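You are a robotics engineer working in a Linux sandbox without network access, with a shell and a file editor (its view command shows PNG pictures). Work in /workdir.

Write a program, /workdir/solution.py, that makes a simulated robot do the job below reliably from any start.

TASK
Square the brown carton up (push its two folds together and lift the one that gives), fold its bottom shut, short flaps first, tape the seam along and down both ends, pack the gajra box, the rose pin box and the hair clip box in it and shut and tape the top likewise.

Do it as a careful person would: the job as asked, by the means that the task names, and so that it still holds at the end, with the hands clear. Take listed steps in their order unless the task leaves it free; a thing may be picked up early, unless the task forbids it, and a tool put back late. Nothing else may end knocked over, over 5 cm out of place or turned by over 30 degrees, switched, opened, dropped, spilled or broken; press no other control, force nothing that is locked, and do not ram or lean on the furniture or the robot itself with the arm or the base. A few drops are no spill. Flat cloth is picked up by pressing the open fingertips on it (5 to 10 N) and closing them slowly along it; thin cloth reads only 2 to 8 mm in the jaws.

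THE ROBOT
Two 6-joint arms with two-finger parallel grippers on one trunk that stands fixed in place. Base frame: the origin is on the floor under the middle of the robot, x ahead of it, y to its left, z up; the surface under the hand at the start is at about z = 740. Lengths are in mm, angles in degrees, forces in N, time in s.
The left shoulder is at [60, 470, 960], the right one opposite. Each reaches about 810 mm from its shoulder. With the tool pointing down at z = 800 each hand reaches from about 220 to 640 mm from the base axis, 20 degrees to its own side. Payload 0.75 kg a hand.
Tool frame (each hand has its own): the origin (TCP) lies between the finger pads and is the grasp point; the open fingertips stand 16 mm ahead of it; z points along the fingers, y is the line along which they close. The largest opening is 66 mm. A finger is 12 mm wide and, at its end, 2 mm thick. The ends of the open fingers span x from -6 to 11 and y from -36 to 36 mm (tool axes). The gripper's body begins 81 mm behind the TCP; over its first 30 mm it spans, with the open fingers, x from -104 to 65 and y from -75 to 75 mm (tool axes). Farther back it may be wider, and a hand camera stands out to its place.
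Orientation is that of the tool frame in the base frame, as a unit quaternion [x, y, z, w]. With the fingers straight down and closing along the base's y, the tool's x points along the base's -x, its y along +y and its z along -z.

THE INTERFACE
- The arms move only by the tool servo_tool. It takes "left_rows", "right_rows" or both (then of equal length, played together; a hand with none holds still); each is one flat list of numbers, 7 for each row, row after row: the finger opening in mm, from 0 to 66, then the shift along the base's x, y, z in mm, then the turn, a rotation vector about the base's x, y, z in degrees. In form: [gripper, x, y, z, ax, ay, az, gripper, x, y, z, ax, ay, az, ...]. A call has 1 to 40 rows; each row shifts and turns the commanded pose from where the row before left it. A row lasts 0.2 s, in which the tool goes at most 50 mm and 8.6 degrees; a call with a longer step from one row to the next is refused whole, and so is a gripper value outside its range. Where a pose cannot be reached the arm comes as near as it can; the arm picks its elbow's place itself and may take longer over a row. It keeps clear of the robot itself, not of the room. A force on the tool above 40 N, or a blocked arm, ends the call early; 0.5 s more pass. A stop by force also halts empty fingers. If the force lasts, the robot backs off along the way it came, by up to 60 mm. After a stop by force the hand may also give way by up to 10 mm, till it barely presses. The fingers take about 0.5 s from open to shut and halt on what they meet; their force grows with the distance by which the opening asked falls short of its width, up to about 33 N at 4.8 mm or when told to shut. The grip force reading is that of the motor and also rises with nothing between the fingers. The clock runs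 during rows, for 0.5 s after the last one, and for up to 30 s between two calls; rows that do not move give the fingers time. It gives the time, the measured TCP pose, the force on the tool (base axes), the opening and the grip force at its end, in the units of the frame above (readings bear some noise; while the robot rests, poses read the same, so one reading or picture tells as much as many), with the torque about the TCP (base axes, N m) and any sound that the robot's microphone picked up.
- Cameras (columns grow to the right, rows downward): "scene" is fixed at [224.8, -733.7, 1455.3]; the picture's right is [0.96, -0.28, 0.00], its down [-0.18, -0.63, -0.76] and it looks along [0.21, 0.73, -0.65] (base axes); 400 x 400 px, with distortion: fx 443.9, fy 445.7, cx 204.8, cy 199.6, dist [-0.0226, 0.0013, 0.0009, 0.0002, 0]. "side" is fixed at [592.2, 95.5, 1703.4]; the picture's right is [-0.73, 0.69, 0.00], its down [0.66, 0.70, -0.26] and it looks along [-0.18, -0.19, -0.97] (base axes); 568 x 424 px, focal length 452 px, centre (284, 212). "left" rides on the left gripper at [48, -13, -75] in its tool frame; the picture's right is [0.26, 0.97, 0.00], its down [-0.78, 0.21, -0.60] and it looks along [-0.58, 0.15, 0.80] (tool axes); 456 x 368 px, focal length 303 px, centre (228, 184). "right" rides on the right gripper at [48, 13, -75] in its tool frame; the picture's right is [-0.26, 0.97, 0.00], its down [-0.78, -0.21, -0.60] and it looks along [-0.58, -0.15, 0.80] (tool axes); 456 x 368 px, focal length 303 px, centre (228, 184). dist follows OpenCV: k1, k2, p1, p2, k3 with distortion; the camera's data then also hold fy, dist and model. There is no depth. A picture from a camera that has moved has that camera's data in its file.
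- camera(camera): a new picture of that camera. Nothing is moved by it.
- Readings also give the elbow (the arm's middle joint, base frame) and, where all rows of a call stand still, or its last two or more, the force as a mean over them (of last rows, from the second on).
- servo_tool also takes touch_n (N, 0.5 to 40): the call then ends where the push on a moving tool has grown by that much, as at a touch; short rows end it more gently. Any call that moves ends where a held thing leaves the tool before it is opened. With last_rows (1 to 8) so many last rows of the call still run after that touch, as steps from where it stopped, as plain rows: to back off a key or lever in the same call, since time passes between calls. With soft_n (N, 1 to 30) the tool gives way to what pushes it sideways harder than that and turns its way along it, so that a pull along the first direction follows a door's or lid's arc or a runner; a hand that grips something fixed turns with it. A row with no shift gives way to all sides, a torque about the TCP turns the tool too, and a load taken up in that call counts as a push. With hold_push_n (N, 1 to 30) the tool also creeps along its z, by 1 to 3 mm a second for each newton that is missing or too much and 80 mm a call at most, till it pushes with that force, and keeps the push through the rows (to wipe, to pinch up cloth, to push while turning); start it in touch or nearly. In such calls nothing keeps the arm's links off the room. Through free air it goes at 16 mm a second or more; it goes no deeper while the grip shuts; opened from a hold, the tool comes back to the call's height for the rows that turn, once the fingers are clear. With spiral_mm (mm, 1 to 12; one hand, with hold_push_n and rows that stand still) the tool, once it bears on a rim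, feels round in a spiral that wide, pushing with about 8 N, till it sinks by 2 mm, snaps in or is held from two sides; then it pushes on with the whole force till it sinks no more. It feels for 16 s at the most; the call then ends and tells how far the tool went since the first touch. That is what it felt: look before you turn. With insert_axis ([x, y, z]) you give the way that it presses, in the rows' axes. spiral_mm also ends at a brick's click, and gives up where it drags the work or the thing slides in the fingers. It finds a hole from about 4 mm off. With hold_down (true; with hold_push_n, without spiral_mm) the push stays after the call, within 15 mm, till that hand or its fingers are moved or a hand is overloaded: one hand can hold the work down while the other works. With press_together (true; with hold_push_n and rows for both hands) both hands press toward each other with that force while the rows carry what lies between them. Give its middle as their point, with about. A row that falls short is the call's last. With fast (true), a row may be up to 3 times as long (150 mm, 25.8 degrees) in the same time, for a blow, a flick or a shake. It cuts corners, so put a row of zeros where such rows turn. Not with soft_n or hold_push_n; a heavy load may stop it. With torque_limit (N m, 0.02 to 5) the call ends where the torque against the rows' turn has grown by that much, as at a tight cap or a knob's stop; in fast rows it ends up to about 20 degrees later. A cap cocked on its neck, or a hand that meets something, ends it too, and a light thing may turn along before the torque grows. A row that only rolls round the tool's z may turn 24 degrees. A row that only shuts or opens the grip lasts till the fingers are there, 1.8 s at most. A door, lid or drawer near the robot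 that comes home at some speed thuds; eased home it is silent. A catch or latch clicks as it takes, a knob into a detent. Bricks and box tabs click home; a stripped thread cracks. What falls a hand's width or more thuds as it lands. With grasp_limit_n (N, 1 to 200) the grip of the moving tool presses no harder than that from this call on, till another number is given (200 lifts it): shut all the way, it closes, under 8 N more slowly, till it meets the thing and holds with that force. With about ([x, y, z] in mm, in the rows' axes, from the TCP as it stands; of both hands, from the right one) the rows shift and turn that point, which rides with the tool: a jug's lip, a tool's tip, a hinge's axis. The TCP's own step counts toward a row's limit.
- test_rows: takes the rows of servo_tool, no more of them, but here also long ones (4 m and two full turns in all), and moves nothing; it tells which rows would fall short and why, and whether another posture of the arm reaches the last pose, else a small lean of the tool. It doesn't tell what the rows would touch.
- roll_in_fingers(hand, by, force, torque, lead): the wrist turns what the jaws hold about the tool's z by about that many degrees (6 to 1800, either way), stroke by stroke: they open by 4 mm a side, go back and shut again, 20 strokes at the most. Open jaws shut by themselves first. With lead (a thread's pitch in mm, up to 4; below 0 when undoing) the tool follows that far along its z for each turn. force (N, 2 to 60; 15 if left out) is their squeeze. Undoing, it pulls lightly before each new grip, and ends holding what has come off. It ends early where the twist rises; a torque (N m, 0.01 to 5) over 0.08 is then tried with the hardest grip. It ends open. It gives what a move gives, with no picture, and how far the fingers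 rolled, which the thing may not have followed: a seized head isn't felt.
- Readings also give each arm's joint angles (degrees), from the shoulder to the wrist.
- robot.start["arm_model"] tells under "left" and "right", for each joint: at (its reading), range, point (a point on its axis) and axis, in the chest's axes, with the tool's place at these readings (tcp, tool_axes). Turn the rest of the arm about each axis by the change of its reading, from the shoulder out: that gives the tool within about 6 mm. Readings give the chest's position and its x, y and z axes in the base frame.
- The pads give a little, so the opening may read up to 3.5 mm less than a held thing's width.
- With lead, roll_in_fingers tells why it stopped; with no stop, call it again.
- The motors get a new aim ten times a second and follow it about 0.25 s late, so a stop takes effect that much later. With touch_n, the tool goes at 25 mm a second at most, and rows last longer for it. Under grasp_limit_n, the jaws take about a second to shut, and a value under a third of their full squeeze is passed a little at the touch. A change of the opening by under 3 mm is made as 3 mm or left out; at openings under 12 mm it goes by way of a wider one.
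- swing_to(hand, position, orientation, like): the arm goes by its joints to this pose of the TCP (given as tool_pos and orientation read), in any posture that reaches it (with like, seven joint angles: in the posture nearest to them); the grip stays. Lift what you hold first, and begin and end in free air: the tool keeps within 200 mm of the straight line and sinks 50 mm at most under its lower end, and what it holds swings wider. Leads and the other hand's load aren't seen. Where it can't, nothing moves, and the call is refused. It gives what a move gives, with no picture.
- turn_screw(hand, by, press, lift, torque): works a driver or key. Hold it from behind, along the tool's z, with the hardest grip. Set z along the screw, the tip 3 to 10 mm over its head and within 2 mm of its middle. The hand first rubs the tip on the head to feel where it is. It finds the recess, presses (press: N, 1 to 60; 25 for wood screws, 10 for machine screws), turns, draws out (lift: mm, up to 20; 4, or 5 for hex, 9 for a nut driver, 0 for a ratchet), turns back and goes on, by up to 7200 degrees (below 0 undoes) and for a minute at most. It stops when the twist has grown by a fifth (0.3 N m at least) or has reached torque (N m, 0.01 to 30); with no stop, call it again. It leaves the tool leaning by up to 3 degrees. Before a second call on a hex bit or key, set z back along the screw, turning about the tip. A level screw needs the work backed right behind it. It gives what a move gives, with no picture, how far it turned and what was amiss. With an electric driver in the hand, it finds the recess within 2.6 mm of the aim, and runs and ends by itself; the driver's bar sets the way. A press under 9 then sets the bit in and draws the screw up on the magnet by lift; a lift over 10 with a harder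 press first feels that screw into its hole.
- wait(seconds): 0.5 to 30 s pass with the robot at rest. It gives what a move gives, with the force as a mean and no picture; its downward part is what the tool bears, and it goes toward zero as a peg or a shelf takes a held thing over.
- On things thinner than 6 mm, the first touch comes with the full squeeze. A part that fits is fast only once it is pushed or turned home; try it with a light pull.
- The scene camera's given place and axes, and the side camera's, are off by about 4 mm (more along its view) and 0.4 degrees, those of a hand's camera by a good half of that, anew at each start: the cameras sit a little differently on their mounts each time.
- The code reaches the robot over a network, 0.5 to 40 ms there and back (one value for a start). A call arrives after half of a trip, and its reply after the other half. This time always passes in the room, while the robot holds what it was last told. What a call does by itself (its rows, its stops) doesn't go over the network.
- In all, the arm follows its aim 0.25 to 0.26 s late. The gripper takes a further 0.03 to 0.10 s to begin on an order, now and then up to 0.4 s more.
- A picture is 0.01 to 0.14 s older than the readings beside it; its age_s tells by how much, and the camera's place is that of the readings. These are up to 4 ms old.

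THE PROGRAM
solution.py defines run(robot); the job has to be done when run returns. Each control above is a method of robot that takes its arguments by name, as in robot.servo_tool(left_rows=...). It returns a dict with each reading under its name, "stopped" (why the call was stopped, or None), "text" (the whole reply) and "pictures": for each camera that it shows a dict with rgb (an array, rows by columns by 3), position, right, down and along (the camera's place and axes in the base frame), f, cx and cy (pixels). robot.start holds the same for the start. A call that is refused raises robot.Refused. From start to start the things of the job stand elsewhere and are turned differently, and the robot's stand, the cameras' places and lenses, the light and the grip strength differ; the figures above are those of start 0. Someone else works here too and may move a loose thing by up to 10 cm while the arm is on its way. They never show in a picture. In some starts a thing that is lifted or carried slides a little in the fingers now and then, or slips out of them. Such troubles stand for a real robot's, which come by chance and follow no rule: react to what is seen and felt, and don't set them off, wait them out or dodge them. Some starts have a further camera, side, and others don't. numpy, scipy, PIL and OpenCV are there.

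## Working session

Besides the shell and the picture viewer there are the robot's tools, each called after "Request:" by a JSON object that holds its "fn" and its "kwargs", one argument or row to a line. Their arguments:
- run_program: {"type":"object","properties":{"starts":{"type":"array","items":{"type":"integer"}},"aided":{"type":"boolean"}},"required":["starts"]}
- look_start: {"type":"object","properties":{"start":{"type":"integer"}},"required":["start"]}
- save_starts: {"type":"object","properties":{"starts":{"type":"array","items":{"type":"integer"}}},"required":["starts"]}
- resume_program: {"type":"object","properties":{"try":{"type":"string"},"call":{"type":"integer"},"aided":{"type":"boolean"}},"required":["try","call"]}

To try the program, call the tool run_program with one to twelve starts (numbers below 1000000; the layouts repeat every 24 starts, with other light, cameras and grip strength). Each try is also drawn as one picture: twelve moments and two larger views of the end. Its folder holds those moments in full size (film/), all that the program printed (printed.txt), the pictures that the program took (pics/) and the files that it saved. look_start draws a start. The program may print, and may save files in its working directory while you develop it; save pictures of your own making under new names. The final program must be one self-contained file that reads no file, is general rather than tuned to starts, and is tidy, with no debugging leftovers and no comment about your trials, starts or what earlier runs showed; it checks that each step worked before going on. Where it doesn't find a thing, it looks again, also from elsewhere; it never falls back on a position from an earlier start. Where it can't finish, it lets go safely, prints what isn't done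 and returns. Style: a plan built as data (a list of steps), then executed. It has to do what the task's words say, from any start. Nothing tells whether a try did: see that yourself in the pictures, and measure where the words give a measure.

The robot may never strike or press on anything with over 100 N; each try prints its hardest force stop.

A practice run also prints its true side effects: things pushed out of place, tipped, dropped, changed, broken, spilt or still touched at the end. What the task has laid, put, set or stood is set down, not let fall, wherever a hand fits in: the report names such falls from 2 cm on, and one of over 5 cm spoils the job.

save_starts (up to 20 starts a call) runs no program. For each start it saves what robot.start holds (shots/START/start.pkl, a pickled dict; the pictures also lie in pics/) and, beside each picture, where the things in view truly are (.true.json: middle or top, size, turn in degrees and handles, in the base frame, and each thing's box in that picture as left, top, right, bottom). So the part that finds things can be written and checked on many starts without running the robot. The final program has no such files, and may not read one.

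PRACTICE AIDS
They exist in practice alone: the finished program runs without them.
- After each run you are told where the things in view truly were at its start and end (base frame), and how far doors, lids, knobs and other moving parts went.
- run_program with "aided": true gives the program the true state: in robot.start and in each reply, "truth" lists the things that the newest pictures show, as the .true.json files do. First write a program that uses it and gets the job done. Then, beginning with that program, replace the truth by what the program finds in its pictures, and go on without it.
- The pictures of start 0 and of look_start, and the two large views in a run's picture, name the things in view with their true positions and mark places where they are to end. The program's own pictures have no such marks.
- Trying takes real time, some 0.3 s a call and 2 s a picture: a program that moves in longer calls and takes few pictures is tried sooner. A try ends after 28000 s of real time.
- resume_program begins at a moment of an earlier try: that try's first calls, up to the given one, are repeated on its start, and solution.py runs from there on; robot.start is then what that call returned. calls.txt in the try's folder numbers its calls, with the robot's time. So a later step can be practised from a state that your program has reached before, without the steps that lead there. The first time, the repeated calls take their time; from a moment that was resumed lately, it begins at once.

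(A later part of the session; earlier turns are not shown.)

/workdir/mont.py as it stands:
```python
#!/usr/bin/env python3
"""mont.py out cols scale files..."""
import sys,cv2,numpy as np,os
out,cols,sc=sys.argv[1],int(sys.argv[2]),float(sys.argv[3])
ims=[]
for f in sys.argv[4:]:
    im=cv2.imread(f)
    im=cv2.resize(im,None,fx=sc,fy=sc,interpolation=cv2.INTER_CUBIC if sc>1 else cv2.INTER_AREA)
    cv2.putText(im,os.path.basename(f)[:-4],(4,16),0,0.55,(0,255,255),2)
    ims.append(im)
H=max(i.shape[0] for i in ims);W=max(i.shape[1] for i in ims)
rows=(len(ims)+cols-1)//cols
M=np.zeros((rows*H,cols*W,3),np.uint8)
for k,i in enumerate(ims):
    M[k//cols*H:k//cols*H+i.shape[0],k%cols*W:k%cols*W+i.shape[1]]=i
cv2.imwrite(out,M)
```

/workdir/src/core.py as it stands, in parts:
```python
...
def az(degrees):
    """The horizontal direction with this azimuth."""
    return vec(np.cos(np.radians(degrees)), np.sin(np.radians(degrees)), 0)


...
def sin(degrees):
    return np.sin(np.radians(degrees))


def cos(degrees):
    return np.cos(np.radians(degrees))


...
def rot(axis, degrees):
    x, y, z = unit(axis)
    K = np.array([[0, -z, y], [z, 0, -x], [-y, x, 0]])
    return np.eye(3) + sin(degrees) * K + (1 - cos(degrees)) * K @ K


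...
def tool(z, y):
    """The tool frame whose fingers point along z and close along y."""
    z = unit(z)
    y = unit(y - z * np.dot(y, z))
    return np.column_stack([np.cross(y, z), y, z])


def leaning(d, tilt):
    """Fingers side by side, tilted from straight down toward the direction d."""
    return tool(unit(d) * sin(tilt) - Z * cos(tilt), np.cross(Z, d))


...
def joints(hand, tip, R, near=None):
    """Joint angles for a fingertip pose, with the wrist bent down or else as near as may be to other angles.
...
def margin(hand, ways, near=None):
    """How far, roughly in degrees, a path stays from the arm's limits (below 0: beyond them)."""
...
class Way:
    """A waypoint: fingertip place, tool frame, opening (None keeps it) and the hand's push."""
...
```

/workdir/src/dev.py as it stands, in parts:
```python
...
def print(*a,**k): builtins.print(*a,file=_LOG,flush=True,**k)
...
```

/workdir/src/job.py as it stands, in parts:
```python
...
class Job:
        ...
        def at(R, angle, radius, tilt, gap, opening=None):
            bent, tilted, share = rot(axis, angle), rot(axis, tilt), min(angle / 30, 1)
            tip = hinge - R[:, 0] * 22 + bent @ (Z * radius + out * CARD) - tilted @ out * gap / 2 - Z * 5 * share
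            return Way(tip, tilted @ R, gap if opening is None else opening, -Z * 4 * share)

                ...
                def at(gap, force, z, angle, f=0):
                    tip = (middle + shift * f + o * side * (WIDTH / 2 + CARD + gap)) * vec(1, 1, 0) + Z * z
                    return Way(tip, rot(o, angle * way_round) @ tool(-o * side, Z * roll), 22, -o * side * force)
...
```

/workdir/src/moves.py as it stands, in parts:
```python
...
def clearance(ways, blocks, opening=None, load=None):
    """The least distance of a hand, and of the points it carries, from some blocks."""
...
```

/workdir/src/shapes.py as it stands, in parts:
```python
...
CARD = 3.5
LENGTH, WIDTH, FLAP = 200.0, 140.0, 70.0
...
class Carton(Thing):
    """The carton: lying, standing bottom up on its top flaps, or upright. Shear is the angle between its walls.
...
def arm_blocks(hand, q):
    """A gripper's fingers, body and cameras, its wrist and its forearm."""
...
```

```bash
cd /workdir; grep -l -i "straddle" e*.py; cat runs/072*/log.txt | cut -c1-220; cat runs/044*/log.txt | cut -c1-220 | tail -40
```

```text
e20.py
e22.py
== 7 shut the bottom's long flaps [288|128] T 354,-149,157 sh87 f81,0,79,-2
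  carton 350,-147,158 sh88 f70,0,70,0 err -5,2,0 T 354,-149,157 sh87 f81,0,79,-2
   [299|133] R[320 -213 922] e[0 0 -1] F[0 0 1] g45 T 354,-149,157 sh87 f81,0,79,-2
   [301|135] R[321 -212 922] e[0 0 -2] F[0 0 2] g2 T 351,-142,162 sh87 f79,0,79,-1
   [306|137] R[333 -92 923] e[-1 0 1] F[1 0 3] g2 T 357,-20,167 sh87 f79,-0,79,-1
   [307|139] R[332 -93 922] e[-1 0 -1] F[0 -1 1] g45 T 357,-20,167 sh87 f79,-0,79,-1
   [309|141] R[334 -92 1022] e[0 1 -1] F[1 -1 0] g45 T 357,-20,167 sh87 f79,-0,79,-1
  carton 350,-17,167 sh88 f70,0,70,0 err -6,3,-0 T 357,-20,167 sh87 f79,-0,79,-1
   [334|149] L[307 66 934] e[-1 0 0] F[0 3 1] g44 R[350 -28 886] e[2 -1 4] F[-1 0 5] g66 T 360,-14,167 sh87 f107,-0,94,-1
   [335|151] L[308 66 934] e[0 0 0] F[-2 5 1] g2 R[350 -28 885] e[2 -1 4] F[0 -1 5] g66 T 360,-16,167 sh87 f108,2,93,1
   [339|153] L[304 40 919] e[2 0 1] F[0 4 4] g3 R[350 -27 886] e[1 0 4] F[0 0 4] g66 T 360,-14,167 sh87 f107,2,93,51
   [342|155] L[302 40 919] e[0 -1 1] F[0 2 4] g3 R[343 -53 996] e[1 0 -2] F[0 1 0] g66 T 359,-15,167 sh88 f85,1,88,52
   [356|158] L[305 45 918] e[3 5 -1] F[0 5 4] g2 R[343 -48 932] e[4 -4 0] F[-2 -7 6] g30 T 367,-5,171 sh89 f88,50,88,54
   [357|160] L[304 45 917] e[1 4 -3] F[1 -2 1] g23 R[343 -46 932] e[4 -2 1] F[-1 -5 5] g30 T 366,-2,172 sh89 f88,48,87,43
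   [359|162] L[236 34 938] e[-2 3 -7] F[-1 0 -1] g22 R[337 -41 931] e[-2 3 0] F[-2 -2 2] g30 T 332,30,197 sh90 f85,32,85,35
   [361|164] L[235 34 938] e[-2 3 -7] F[0 2 -1] g23 R[341 -32 920] e[0 2 14] F[-5 -7 18] g30 T 333,34,198 sh90 f86,52,87,37
   [364|166] L[278 18 969] e[0 0 -1] F[-2 2 0] g66 R[341 -31 920] e[-1 4 14] F[-4 -5 18] g30 T 332,36,198 sh90 f86,52,87,29
   [368|168] L[277 -2 915] e[2 -3 9] F[1 2 22] g66 lag33 R[338 -42 889] e[-4 -7 -17] F[0 -2 -4] g30 T 320,58,197 sh90 f89,37,88,73
   STOPPED stopped in row 5 (right hand): the arm was blocked (hand on the other arm); the commanded pose is now the meas
   [369|170] L[271 1 896] e[-4 0 -10] F[-1 1 1] g66 R[326 -68 872] e[0 0 0] F[-2 -3 -3] g30 T 312,66,186 sh90 f97,28,85,36
!! FAILED Trouble('a move ended early (stopped in row 5 (right hand): the arm was blocked (hand on the other arm); the commanded pose is now the measured one)') ['run:1511', 'shut_long_flaps:1196', 'must:771']
[369|172] L[271 1 896] e[-4 0 -10] F[-1 1 1] g66 R[326 -68 872] e[0 0 0] F[-2 -3 -3] g30 T 312,66,186 sh90 f97,28,85,36
real 72s
[313] carried: R[330 -94 1004] e[-2 0 -1] F[1 1 -2] g45 LB=78 LW=88 RB=68 root[331, -98, 856] -14/90
[322] pinched: L[311 59 935] e[2 4 1] F[-2 6 1] g2 R[355 -44 885] e[6 -5 3] F[2 -2 4] g66 FB=6 FT=3 LB=99 LW=87 RB=107 root[332, -102, 856] -13/90
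[324] turn 20: L[308 51 934] e[2 6 3] F[-3 8 6] g2 R[355 -44 885] e[6 -5 3] F[2 -4 5] g66 BB=16 FB=6 FT=3 LB=99 LW=87 RB=107 root[332, -102, 856] -13/90
[326] turn 40: L[305 40 929] e[1 5 4] F[-2 10 9] g2 R[355 -44 885] e[6 -5 3] F[1 -3 5] g66 BB=37 FB=6 FT=3 LB=99 LW=87 RB=107 root[332, -102, 856] -13/90
[327] turn 50: L[303 37 926] e[1 6 5] F[-1 8 6] g2 R[355 -44 885] e[6 -5 3] F[0 -3 5] g66 BB=46 FB=6 FT=3 LB=99 LW=87 RB=107 root[332, -102, 856] -13/90
[330] presser out: L[302 34 926] e[0 3 5] F[-1 4 6] g2 R[341 -72 1004] e[0 0 -3] F[0 0 -2] g66 BB=46 FT=3 LB=87 LW=87 RB=88 root[330, -106, 856] -13/90
[332] turn 78: L[294 19 921] e[-7 -5 13] F[-3 4 11] g3 R[341 -72 1005] e[1 -1 -3] F[1 0 -2] g66 BB=66 FT=3 LB=87 LW=87 RB=89 root[321, -115, 860] -16/88
[344] push 30: L[293 24 918] e[-7 0 11] F[-5 8 15] g4 R[330 -77 948] e[1 -1 -1] F[-3 -9 2] g30 BB=66 FB=49 FT=6 LB=89 LW=87 RB=89 root[323, -111, 861] -15/90
[346] push 75: L[298 28 918] e[-2 5 11] F[-4 13 18] g4 R[344 -53 931] e[8 -3 9] F[-5 -14 15] g30 BB=66 BT=3 FB=75 LB=98 LW=87 RB=89 root[328, -106, 858] -14/90
[348] push 93: L[301 32 918] e[0 8 11] F[-4 17 19] g4 R[348 -49 929] e[11 -3 23] F[-6 -18 25] g30 BB=65 BT=5 FB=75 LB=101 LW=88 RB=89 root[332, -102, 857] -13/90
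[352] left out: L[238 24 939] e[0 3 -7] F[0 0 -2] g23 R[347 -46 916] e[10 0 9] F[2 0 12] g30 BB=38 FB=90 LB=90 LW=87 RB=90 root[332, -101, 856] -10/90
[355] both off: L[237 24 939] e[0 3 -7] F[1 0 -1] g23 R[303 -179 999] e[0 2 3] F[2 2 0] g30 BB=38 FB=50 LB=89 LW=87 RB=88 root[322, -113, 856] -9/90
[362] straddle 30: L[315 -38 931] e[-2 1 -5] F[0 -1 1] g66 BB=38 FB=50 LB=89 LW=87 RB=88 root[320, -97, 856] -12/90
[363] straddle 12: L[313 -39 914] e[-4 0 -4] F[-1 1 6] g66 BB=38 FB=55 LB=89 LW=87 RB=88 root[318, -91, 856] -14/90
[364] straddle 0: L[314 -41 910] e[-3 -2 4] F[-1 0 15] g66 BB=37 FB=66 LB=89 LW=87 RB=88 root[318, -92, 856] -14/90
[366] straddle 0: L[313 -41 909] e[-4 -1 3] F[0 0 19] g66 BB=36 FB=72 LB=89 LW=87 RB=88 root[317, -92, 856] -14/90
```

```bash
cd /workdir; cat e20.py; cat e22.py; cat runs/045*/log.txt | cut -c1-220 | tail -40
```

```text
def run(robot):
    b=Dev(robot); b.cam('side')
    carry(b,*hinge(b,'front'),vec(350,-25,902),az(-105)); b.cam('side')
    longflaps(b,*frame(b))
    straddle(b,*frame(b)[:2])
    b.cam('side','scene')
def run(robot):
    b=Dev(robot); b.cam('side'); m,t,o=frame(b)
    R=leaning(-t,28); p=m+t*78+Z*4
    b.move(left=[b.goal['left'].shifted(Z*60),Way(p+Z*85+o*18+t*30,R,66),Way(p+Z*65+o*18,R,66)],free=.7,rest=1)
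    for dz,dy,F in((35,16,3),(15,6,6),(0,0,10),(0,0,16)):
        b.move(left=Way(p+Z*dz+o*dy,R,66,-Z*F),step=6,rest=2); b.show(f'straddle {dz}')
    g=b.goal['right']; b.move(right=[g.shifted(Z*40-o*20),g.shifted(Z*90-o*140)],step=15,rest=1); b.show('right off'); b.cam('side','scene')
    takegun(b); b.cam('side'); heldupdate(b); m,t,o=frame(b)
    b.move(right=[gw(b,m-t*150-o*170+Z*30,t,0),gw(b,m-t*150+Z*0,t,0)],rest=2,free=1); b.cam('side'); heldupdate(b); gshow(b,'ready')
    print(b.reading['text'][:1500])
[357] straddle 35: L[273 1 936] e[-1 2 -5] F[0 2 3] g66 R[347 -46 915] e[10 0 9] F[2 -2 12] g30 BB=48 FB=90 LB=90 LW=87 RB=90 root[332, -101, 856] -10/90
[359] straddle 15: L[272 -6 916] e[0 5 -5] F[0 3 7] g66 R[347 -46 915] e[10 0 9] F[2 -2 12] g30 BB=79 FB=90 LB=90 LW=87 RB=90 root[332, -101, 856] -10/90
[361] straddle 0: L[272 -9 909] e[1 8 3] F[-4 11 21] g66 R[347 -47 915] e[10 -2 9] F[0 -7 15] g30 BB=90 FB=90 LB=90 LW=87 RB=90 root[332, -102, 856] -10/90
[362] straddle 0: L[272 -9 909] e[1 8 3] F[-2 10 27] g66 R[347 -47 915] e[10 -2 9] F[0 -7 15] g30 BB=90 FB=90 LB=90 LW=87 RB=90 root[332, -102, 856] -10/90
[365] right off: L[271 -13 910] e[0 4 4] F[-1 5 24] g66 R[314 -183 998] e[2 0 2] F[1 2 0] g30 BB=90 BT=-3 FB=88 LB=90 LW=87 RB=90 root[331, -106, 856] -10/90
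[373] gripped: R[400 -459 750] e[-1 -2 3] F[1 1 4] g22 BB=90 BT=-3 FB=88 LB=90 LW=87 RB=90 root[331, -106, 856] -10/90
[377] lifted: R[402 -460 858] e[2 -3 1] F[0 0 -5] g22 BB=90 BT=-3 FB=88 LB=90 LW=87 RB=90 root[331, -106, 856] -10/90
   held [-201.5   33.7  -16.1] [  0.7 -32.   -0.5]
   held [-213.7   37.8  -12.1] [ -0.3 -42.7   0. ]
[383] ready s,y,z [-141.   49.  -12.] phi -0 gz [  1. -11.] slip [0. 0. 0.] F [-5. -3. -6.] FL [ 0.  4. 25.] flaps 90 87 m [347. -36.] 170 
time_s: 382.7
left_tool_pos: [263.5, -12.0, 923.9]
left_orientation: [0.084, 0.968, -0.02, 0.235]
left_ft_force: [0.0, 3.4, 24.7]
left_mean force: [0.22, 3.97, 24.97]
left_moment: [0.65, -0.04, -0.07]
left_grip_width: 66.1
left_finger_force: 0.1
left_joint angles: [76.3, 28.3, 0.0, 80.0, -28.0, 63.0, 77.4]
left_elbow: [106.1, 280.8, 1196.2]
right_tool_pos: [525.4, -62.8, 1113.7]
right_orientation: [0.675, 0.554, 0.372, -0.313]
right_ft_force: [-4.3, -2.0, -6.4]
right_mean force: [-4.67, -2.73, -5.52]
right_moment: [-0.03, 0.12, 0.05]
right_grip_width: 21.8
right_finger_force: 32.6
right_joint angles: [28.9, 29.1, 0.0, 56.0, 49.1, 60.5, 118.5]
right_elbow: [233.2, -374.1, 1193.0]
right joints allow a turn about the tool's z of: [50.0, -290.0]
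chest position: [0.1, 0.1, 959.9]
chest axes: [[1.0, 0.0, 0.0001], [0.0, 1.0, 0.0], [-0.0001, 0.0, 1.0]]
```

```bash
cd /workdir; cat flap.py; cat f2.py | head -60; ./mont.py v/a.png 3 1.0 $(ls runs/072*/pics/*side.png | tail -12)
```

```text
def other(h): return 'left' if h=='right' else 'right'
def prod(h,o,t,at,skew=15):
    side=Y if h=='left' else -Y
    a=np.degrees(np.arcsin(np.cross(o,side)[2])); o=rot(Z,np.clip(a,-skew,skew)*(1 if o[0]>0 else -.9))@o
    z=-Z*np.cos(np.radians(t))-o*np.sin(np.radians(t))
    R=tool(z,o)
    return pick(h,at,[R])
def foldpair(b,m,outs,hw,zh,end,F0=4,tilt=52):
    Rs={h:inward(-outs[h],tilt) for h in HANDS}
    def fp(h,A,F=0,off=0,r=47):
        o=outs[h]; a=np.radians(A); n=o*np.cos(a)+Z*np.sin(a)
        return PT(h,m+o*hw+Z*zh+r*(Z*np.cos(a)-o*np.sin(a))+(7+off)*n,Rs[h],66,-n*F)
    def stop(h,F=0,off=0): o=outs[h]; return PT(h,m+o*(hw+7+off)+Z*(zh-14),Rs[h],66,-o*F)
    print([ik(h,*fp(h,0,0,30)[:2]) for h in HANDS])
    b.play({h:[fp(h,0,0,22,95)] for h in HANDS})
    for h in ('right','left'):
        k=other(h)
        b.play({h:[fp(h,0,0,18)],k:[stop(k,0,18)]},still=1)
        b.play({h:[fp(h,0,0)],k:[stop(k,0)]},step=8,still=1); b.carton()
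        for AA in ([0,10,20],[30,45],[60,75],[90,end]):
            b.play({h:[fp(h,A,F0) for A in AA],k:[stop(k,F0*max(0,np.cos(np.radians(A)))) for A in AA]},step=5,still=2); b.show(f'fold {AA[-1]}'); b.carton()
        b.cam('side')
        b.play({h:[fp(h,end,0,35),PT(h,m+outs[h]*(hw+30)+Z*(zh+40),Rs[h])],k:[stop(k,0,10),stop(k,0,18)]},step=15); b.carton()
    b.play({h:[fp(h,0,0,22,95)] for h in HANDS})
def turn(b,h,m,o,m2,deg,top=231):
    p=m+o*72+Z*(top-40); R=tool(-Z,o); R1=rot(Z,deg/2)@R; p1=(m+m2)/2+rot(Z,deg/2)@(p-m)
    if not np.allclose(pick(h,p1,[R1]),R1): R=tool(-Z,-o)
    b.play({h:[PT(h,p+Z*65,R,50),PT(h,p,R,50)]},still=1); b.grip(h,0); b.carton()
    b.play({h:[PT(h,m+(m2-m)*f+rot(Z,deg*f)@(p-m)+Z*dz,rot(Z,deg*f)@R) for f,dz in((0,30),(.33,30),(.66,30),(1,30),(1,2))]},step=15,turn=6,still=2)
    b.grip(h,50,2); b.by(h,Z*75); b.carton()
def pinchfold(b,h,m,o,hw,zh,angles,r=34):
    H=m+o*hw+Z*zh; ax=np.cross(o,Z); R0=pick(h,H+Z*r,[tool(-Z,o)])
    def fp(A,rr=r,g=None): K=rot(ax,A); return PT(h,H+K@(Z*rr+o*1.75),K@R0,g)
    b.play({h:[fp(0,100,50),fp(0,r,50)]},step=15,still=2); b.grip(h,0); b.show('pinch'); b.carton()
    for A in angles:
        b.play({h:[fp(A-5),fp(A)]},step=6,turn=4,still=2); b.show(f'fold {A}'); b.carton()
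    b.cam('side'); b.grip(h,25,2); b.play({h:[fp(A,95),fp(0,130)]},step=15); b.carton()
def holdat(b,P,nB,R0,n0,lift=22):
    """carry the pinched carton so that its held wall faces nB, fingertips at P"""
    p0=b.cmd['right'][0]+b.cmd['right'][1][:,2]*16; a0=b.nB; a1=nB; path=[]
    m0=p0-az(a0)*72; m1=P-az(a1)*72; n=int(abs(a1-a0)//20)+1
    for f in np.linspace(0,1,n+1):
        a=a0+(a1-a0)*f; path.append(PT('right',m0+(m1-m0)*f+az(a)*72+Z*lift,rot(Z,a-n0)@R0))
    b.play({'right':path+[PT('right',P,rot(Z,a1-n0)@R0)]},step=15,turn=6,still=2); b.nB=nB; b.show('held'); b.carton()
def push(b,h,H,o,pre=45,end=104,r=48,tilt=50,F=4,stages=([0],[15,30],[45,60],[75,90]),skew=0):
    R=inward(rot(Z,skew)@-o,tilt)
    def fp(A,F=0,off=0,r=r):
        a=np.radians(A); n=o*np.cos(a)+Z*np.sin(a)
        return PT(h,H+r*(Z*np.cos(a)-o*np.sin(a))+(7+off)*n,R,0,-n*F)
    b.play({h:[fp(0,0,pre+30),fp(0,0,pre)]},still=1)
    for AA in (*stages,[end]):
        b.play({h:[fp(A,F) for A in AA]},step=6,still=2); b.show(f'fold {AA[-1]}'); b.carton()
    b.cam('side')
    b.play({h:[fp(90,0,20,r-10),PT(h,H+o*40+Z*50,R),PT(h,H+o*110+Z*70,R)]},step=15); b.carton()
def away(b,h):
    p,R=b.cmd[h]; d=unit((SH[h]-p)*[1,1,0]); b.play({h:[(p+Z*55,R),(p+Z*125,rot(np.cross(Z,d),15)@R)]},step=15)
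def pinchfold(b,h,H,o,angles,r=40):
    ax=np.cross(o,Z); R0=pick(h,H+Z*r,[tool(-Z,o)])
    def fp(A,rr=r,g=None): K=rot(ax,A); return PT(h,H+K@(Z*rr+o*1.75),K@R0,g)
    b.play({h:[fp(0,105,50),fp(0,r,50)]},step=15,still=2); b.grip(h,0); b.show('pinch'); b.carton()
    for A in angles:
        b.play({h:[fp(A-5),fp(A)]},step=6,turn=4,still=2); b.show(f'fold {A}'); b.carton()
    b.cam('side'); b.grip(h,30,3); b.carton(); b.play({h:[fp(A-10,105)]},step=10); b.carton(); b.play({h:[fp(A-30,130)]}); b.carton()
def press(b,h,H,o,AA,r=50):
    R=pick(h,H+Z*r,[tool(-Z,np.cross(Z,o))])
    def fp(A,F=0,off=0):
        a=np.radians(A); n=o*np.cos(a)+Z*np.sin(a)
        return PT(h,H+r*(Z*np.cos(a)-o*np.sin(a))+(5+off)*n,R,0,-n*F)
    p=fp(AA[0],0,15); b.play({h:[(p[0]+Z*60,*p[1:]),p]},still=2)
    for A in AA: b.play({h:[fp(A-5,3),fp(A,3)]},step=5,still=2); b.show(f'press {A}'); b.carton()
    b.cam('side'); b.by(h,Z*110,step=15); b.carton()
def shortflap(b,name):
    t=b.T[f'brown carton {name} bottom flap']; H=V(*t['pivot']); o=np.cross(V(*t['axis']),Z); m=stand(b)[0]; o=unit(o)*np.sign(o@(H-m)); return H,o
def shortfold(b,h,H,o,r0=40,lat=15):
    ax=np.cross(o,Z); R0=pick(h,H+Z*r0,[tool(-Z,o)]); H=H-R0[:,0]*lat
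    def fp(A,r,T,w,g=None):
        K=rot(ax,A); Kt=rot(ax,T); return PT(h,H+K@(Z*r+o*3.5)-Kt@o*w/2,Kt@R0,w if g is None else g)
    b.play({h:[fp(0,100,0,3.5,55),fp(0,r0,0,3.5,55)]},step=15,still=2)
    dz=b.cmd[h][0][2]-b.pose(h)[0][2]; H=H+Z*dz; b.play({h:[fp(0,r0,0,3.5,55)]},still=1); b.grip(h,0); b.show('pinch'); b.carton()
    for st in ([(15,r0,15,3.5,0),(30,r0,30,3.5,0),(45,r0,45,3.5,0),(60,r0,60,3.5,0)],[(62,r0,58,14),(64,r0,56,18)],[(66,r0,52,26),(68,r0-1,48,34),(70,r0-2,42,44)],[(80,35,25,44),(90,33,10,44)],[(105,33,0,44),(120,36,0,44)],[(135,42,0,44)]):
        b.play({h:[fp(*a) for a in st]},step=4,turn=4,still=2); b.show(f'fold {st[-1][:4]}'); b.carton()
    b.cam('side'); b.play({h:[fp(90,36,0,44),fp(50,75,0,44),fp(20,115,0,44)]},step=10); b.carton()

def fork(b,h,H,o,depth=30,xs=(24,)):
    R=best_roll(h,lambda R:[Way(H,R)],tool(-Z,o)); H=H-R[:,0]*15
    b.move(**{h:[Way(H-o*11+Z*85,R,52),Way(H-o*11+Z*55,R,52)]},free=.7,rest=1)
    b.move(**{h:Way(H-o*11-Z*depth,R,52)},step=8,rest=1); b.show('forked',[h])
    for x in xs:
        b.move(**{h:Way(H-o*(x-3.5)/2-Z*depth,R,x+3.5)},rest=4); b.show(f'squeezed {x}',[h])
        b.move(**{h:Way(H-o*11-Z*depth,R,52)},rest=2); b.move(**{h:Way(H-o*11+Z*55,R,52)},step=12,rest=1); b.show('out',[h])
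        if x!=xs[-1]: b.move(**{h:Way(H-o*11-Z*depth,R,52)},step=8,rest=1)
    b.shift(h,Z*40)
def shortfold(b,h,H0,o,r0=42,lat=22,top=56,dz=5):
    ax=np.cross(o,Z)
    def fp(R0,A,r,T,w,g=None):
        K=rot(ax,A); Kt=rot(ax,T); f=min(A/30,1); return Way(H0-R0[:,0]*lat+K@(Z*r+o*3.5)-Kt@o*w/2-Z*dz*f,Kt@R0,w if g is None else g,-Z*4*f)
    S=([(A,r0,A,3.5,0) for A in (15,30,45)],[(top,r0,top,3.5,0)],[(top+2,r0,top-2,14),(top+5,r0,top-5,18),(top+8,r0,top-12,26)],[(top+11,r0-1,top-20,34),(top+14,r0-2,top-28,46)],[(90,37,25,46),(100,35,10,46)],[(110,35,0,46),(120,38,0,46),(130,44,0,46)])
    R=best_roll(h,lambda R:[fp(R,*a) for st in S for a in st],tool(-Z,o)); w=fp(R,0,r0,0,3.5,55)
    b.move(**{h:[w.shifted(Z*75,55),w.shifted(Z*50)]},free=.7,rest=1); b.move(**{h:w},step=12); b.grip(h,0); b.show('pinch',[h])
    for st in S:
        b.move(**{h:[fp(R,*a) for a in st]},step=4,turn=4,rest=1); b.show(f'fold {st[-1][0]}',[h])
        if st is S[1]: b.cam('side','scene')
    b.move(**{h:[fp(R,*a).shifted(0,46) for a in [(90,36,0,46),(50,75,0,46),(20,115,0,46)]]},step=10); b.show('off',[h])
def pushflap(b,h,H,o,tilt,grip=30,r=50,end=93,F=5,stages=((0,),(15,30),(45,60),(75,))):
    R=leaning(-o,tilt)
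    def fp(A,F=0,off=0):
        n=o*cos(A)+Z*sin(A); return Way(H+r*(Z*cos(A)-o*sin(A))+(7+off)*n,R,grip,-n*F)
    b.move(**{h:[fp(0,0,50).shifted(Z*50,grip),fp(0,0,25)]},free=.7,rest=1)
    for AA in (*stages,(end,)):
        b.move(**{h:[fp(A,F) for A in AA]},step=6,rest=2); b.show(f'push {AA[-1]}')
def carry(b,H,o,m1,o1):
    turn=wrap(azimuth(o1)-azimuth(o))
    def ways(R):
        w=Way(H+o*1.75+Z*25,R,0); return [w,w.shifted(Z*15),Way(m1+o1*71.75+Z*40,rot(Z,turn)@R,0),Way(m1+o1*71.75+Z*23,rot(Z,turn)@R,0)]
    W=ways(best_roll('right',ways,tool(-Z,o))); w=W[0]
    b.move(right=[b.goal['right'].shifted(Z*20),w.shifted(Z*90,45),w.shifted(Z*65,45)],free=.7,rest=1); b.move(right=w.shifted(0,45),step=12); b.grip('right',0)
    b.move(right=W[1:],step=15,rest=1); b.grip('right',45); b.shift('right',Z*80,step=15,rest=1); b.show('carried',['right'])
def longflaps(b,m,t,o,beta=60):
    H=m+o*70; ax=np.cross(o,Z); R=tool(-Z*cos(beta)-t*sin(beta),o); R=R if R[2,0]<0 else R@HALF_TURN
    def sp(A,g=0,back=0):
        K=rot(ax,A); return Way(H+K@(t*62+Z*32+o*1.75-R[:,2]*back)-Z*3*min(A/30,1),K@R,g,-Z*3*min(A/30,1))
    P=Way(m-o*10-Z*20,leaning(o,15)@HALF_TURN,66); up=-P.R[:,2]
    b.move(right=[P.shifted(up*130,66),P.shifted(up*100,66)],left=[sp(0,40,110).shifted(Z*30,40),sp(0,40,65)],free=.7,rest=1); b.cam('side')
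    b.move(right=P,left=sp(0,40),step=10,rest=1); b.grip('left',0); b.show('pinched')
    for AA in((10,20),(30,40),(50,)):
        b.move(left=[sp(A) for A in AA],step=5,turn=4,rest=1); b.show(f'turn {AA[-1]}')
    b.cam('side')
    b.move(right=P.shifted(up*130,66),step=12); b.show('presser out')
    b.move(left=[sp(A) for A in(60,70,78)],step=5,turn=4,rest=1); b.show('turn 78'); b.cam('side')
    b.shift('right',-o*100+Z*10)
    pushflap(b,'right',m-o*70+t*10,-o,35,stages=((0,15,30),(45,60,75))); b.cam('side')
    b.move(left=[sp(A) for A in(65,50)]+[sp(48,22)],step=5,turn=5,rest=2); b.move(left=sp(48,22,70),step=12); b.show('left out')
    g=b.goal['right']; b.move(right=[g.shifted(Z*50-o*40),g.shifted(Z*90-o*140)],step=15,rest=1); b.show('both off'); b.cam('side')
def straddle(b,m,t,s=20,tilt=25):
    R=leaning(-t,tilt); p=m+t*s+Z*4
    b.move(left=[b.goal['left'].shifted(Z*70),Way(p+Z*110,R,66),Way(p+Z*75,R,66)],free=.7,rest=1)
    for dz,F in((30,4),(12,8),(0,12),(0,18)):
        b.move(left=Way(p+Z*dz,R,66,-Z*F),step=6,rest=2); b.show(f'straddle {dz}',['left'])
def frame(b,z=902):
    m=stand(b)[0]; m[2]=z; o=hinge(b,'back')[1]; return m,np.cross(Z,o),o
```

View /workdir/v/a.png

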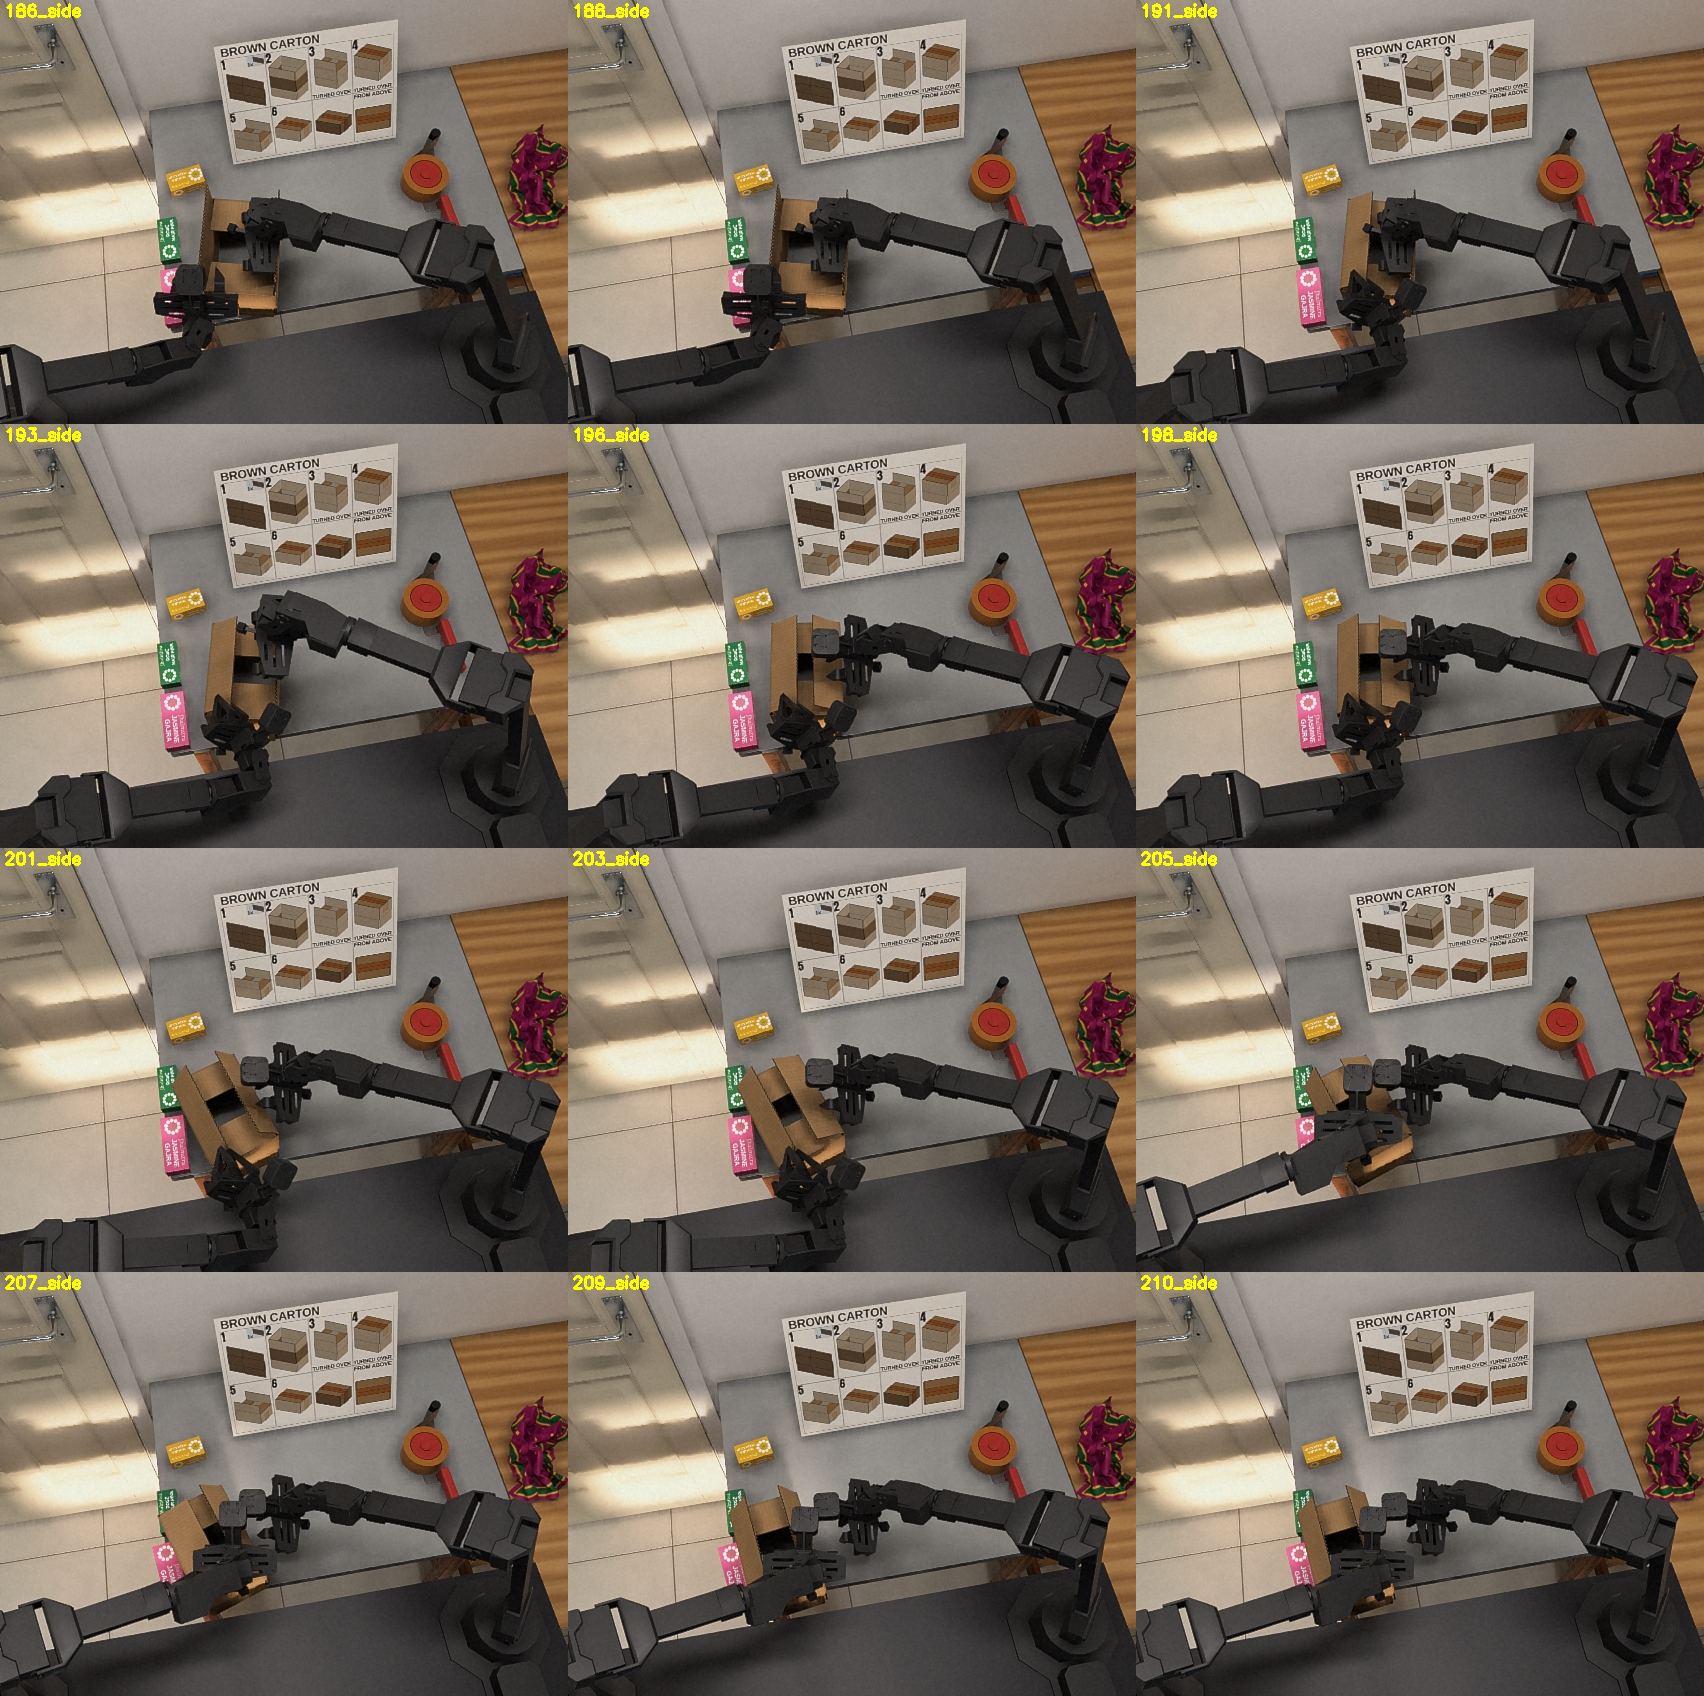

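```bash
cd /workdir; cat > t5.py <<'E'
exec(''.join(open(f'src/{f}.py').read() for f in('head','core','shapes','eyes','moves','job')))
np.set_printoptions(precision=0,suppress=True,linewidth=200)
for stance in('bottom up','upright'):
  for cx,cy in((350,-25),(410,-25),(360,-67)):
    carton=Carton(cx,cy,162,stance,90)
    hinge, o = carton.hinge("left")
    t, middle = az(carton.yaw), carton.at(z=hinge[2])
    R = tool(-Z * cos(60) - t * sin(60), o)
    def side(angle, opening=0, back=0):
        bent, share = rot(np.cross(o, Z), angle), np.clip(angle / 30, 0, 1)
        tip = hinge + bent @ (t * 62 + Z * 32 + o * CARD / 2 - R[:, 2] * back) - Z * 3 * share
        return Way(tip, bent @ R, opening, -Z * 3 * share)
    def straddle(height, across, force):
        return Way(middle + t * 78 + Z * (4 + height) + o * across, leaning(-t, 28), 66, -Z * force)
    for roll,tilt,s in((0,35,5),(180,35,5),(180,35,-10),(180,25,5)):
        def pusher(angle, force=0, off=0):
            normal = -o * cos(angle) + Z * sin(angle)
            tip = middle - o * WIDTH / 2 + t * s + (Z * cos(angle) + o * sin(angle)) * 50 + normal * (7 + off)
            return Way(tip, leaning(o, tilt)@rot(Z,roll), 30, -normal * force)
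        P=[pusher(a) for a in(0,45,93)]
        q=joints('right',P[-1].tip,P[-1].R); B=arm_blocks('right',q)
        print(stance,cx,cy,roll,tilt,s,'m',round(margin('right',P)),q,'clr',[round(clearance([w],B)) for w in(side(55),straddle(65,18,0),straddle(35,16,0),straddle(0,0,0))])
    print('   left',[joints('left',w.tip,w.R) for w in(side(0),side(55),side(48,22,70),straddle(65,18,0),straddle(0,0,0))],margin('left',[side(0,0,68),side(0),side(30),side(55),side(48,22,70)]))
E
python3 t5.py
```

```text
bottom up 350 -25 0 35 5 m 16 [ 52.  15. 106.  24.  28. -38.] clr [24, 18, 9, 7]
bottom up 350 -25 180 35 5 m 16 [ 52.  15. 106.  24.  28. 142.] clr [24, 18, 9, 10]
bottom up 350 -25 180 35 -10 m 17 [ 50.  16. 104.  26.  29. 139.] clr [39, 22, 18, 21]
bottom up 350 -25 180 25 5 m 16 [ 54.  18.  96.  11.  42. 155.] clr [24, 3, 2, 9]
   left [array([ 78.,  14., 117., -83.,  49., 120.]), array([ 85.,  36.,  92., -75.,  82.,  69.]), array([ 93.,  31.,  93., -69.,  86.,  73.]), array([ 74.,  18.,  85., -26.,  63.,  65.]), array([ 75.,  24.,  88., -29.,  55.,  71.])] 29.644426786872586
bottom up 410 -25 0 35 5 m 22 [ 46.  21.  96.  27.  34. -45.] clr [24, 18, 9, 7]
bottom up 410 -25 180 35 5 m 22 [ 46.  21.  96.  27.  34. 135.] clr [24, 18, 9, 10]
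bottom up 410 -25 180 35 -10 m 23 [ 44.  22.  94.  28.  35. 133.] clr [39, 22, 18, 21]
bottom up 410 -25 180 25 5 m 23 [ 48.  25.  86.  14.  47. 148.] clr [24, 3, 2, 9]
   left [array([ 69.,  16., 113., -86.,  42., 117.]), array([ 78.,  38.,  89., -79.,  76.,  66.]), array([ 85.,  32.,  92., -73.,  80.,  70.]), array([ 66.,  22.,  79., -23.,  62.,  56.]), array([ 68.,  28.,  82., -26.,  54.,  62.])] 30.274533414271353
bottom up 360 -67 0 35 5 m 17 [ 47.  11. 112.  31.  29. -48.] clr [24, 18, 9, 7]
bottom up 360 -67 180 35 5 m 17 [ 47.  11. 112.  31.  29. 132.] clr [24, 18, 9, 10]
bottom up 360 -67 180 35 -10 m 18 [ 45.  12. 110.  32.  30. 129.] clr [39, 22, 18, 21]
bottom up 360 -67 180 25 5 m 23 [ 49.  14. 103.  15.  41. 148.] clr [24, 3, 2, 9]
   left [array([ 78.,  20., 106., -79.,  50., 114.]), array([ 84.,  43.,  79., -75.,  83.,  62.]), array([ 91.,  38.,  80., -70.,  86.,  67.]), array([ 74.,  26.,  72., -25.,  67.,  62.]), array([ 75.,  32.,  74., -27.,  60.,  68.])] 24.875140561731094
upright 350 -25 0 35 5 m 7 [ 52.  22. 109.  37.  19. -52.] clr [24, 18, 9, 7]
upright 350 -25 180 35 5 m 7 [ 52.  22. 109.  37.  19. 128.] clr [24, 18, 9, 10]
upright 350 -25 180 35 -10 m 8 [ 50.  22. 108.  38.  20. 126.] clr [39, 22, 18, 21]
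upright 350 -25 180 25 5 m 20 [ 54.  24. 101.  14.  32. 151.] clr [24, 3, 2, 9]
   left [array([ 78.,  23., 119., -92.,  49., 134.]), array([ 85.,  44.,  92., -77.,  80.,  76.]), array([ 93.,  39.,  94., -70.,  83.,  81.]), array([ 74.,  21.,  92., -29.,  53.,  70.]), array([ 75.,  30.,  92., -33.,  47.,  77.])] 23.598249415320026
upright 410 -25 0 35 5 m 14 [ 46.  27.  99.  36.  26. -55.] clr [24, 18, 9, 7]
upright 410 -25 180 35 5 m 14 [ 46.  27.  99.  36.  26. 125.] clr [24, 18, 9, 10]
upright 410 -25 180 35 -10 m 15 [ 44.  29.  97.  36.  27. 123.] clr [39, 22, 18, 21]
upright 410 -25 180 25 5 m 26 [ 48.  30.  90.  17.  38. 145.] clr [24, 3, 2, 9]
   left [array([ 69.,  25., 115., -98.,  43., 132.]), array([ 78.,  46.,  89., -81.,  75.,  74.]), array([ 85.,  39.,  93., -75.,  77.,  79.]), array([ 66.,  25.,  86., -26.,  52.,  62.]), array([ 68.,  33.,  86., -30.,  46.,  68.])] 22.38811326131089
upright 360 -67 0 35 5 m 8 [ 47.  18. 116.  46.  20. -66.] clr [24, 18, 9, 7]
upright 360 -67 180 35 5 m 8 [ 47.  18. 116.  46.  20. 114.] clr [24, 18, 9, 10]
upright 360 -67 180 35 -10 m 9 [ 45.  19. 114.  46.  21. 113.] clr [39, 22, 18, 21]
upright 360 -67 180 25 5 m 19 [ 49.  20. 108.  19.  31. 142.] clr [24, 3, 2, 9]
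   left [array([ 78.,  28., 108., -88.,  48., 128.]), array([ 84.,  51.,  78., -76.,  81.,  69.]), array([ 91.,  45.,  81., -70.,  84.,  74.]), array([ 74.,  29.,  79., -27.,  58.,  68.]), array([ 75.,  37.,  79., -30.,  52.,  73.])] 17.423693553909047
```

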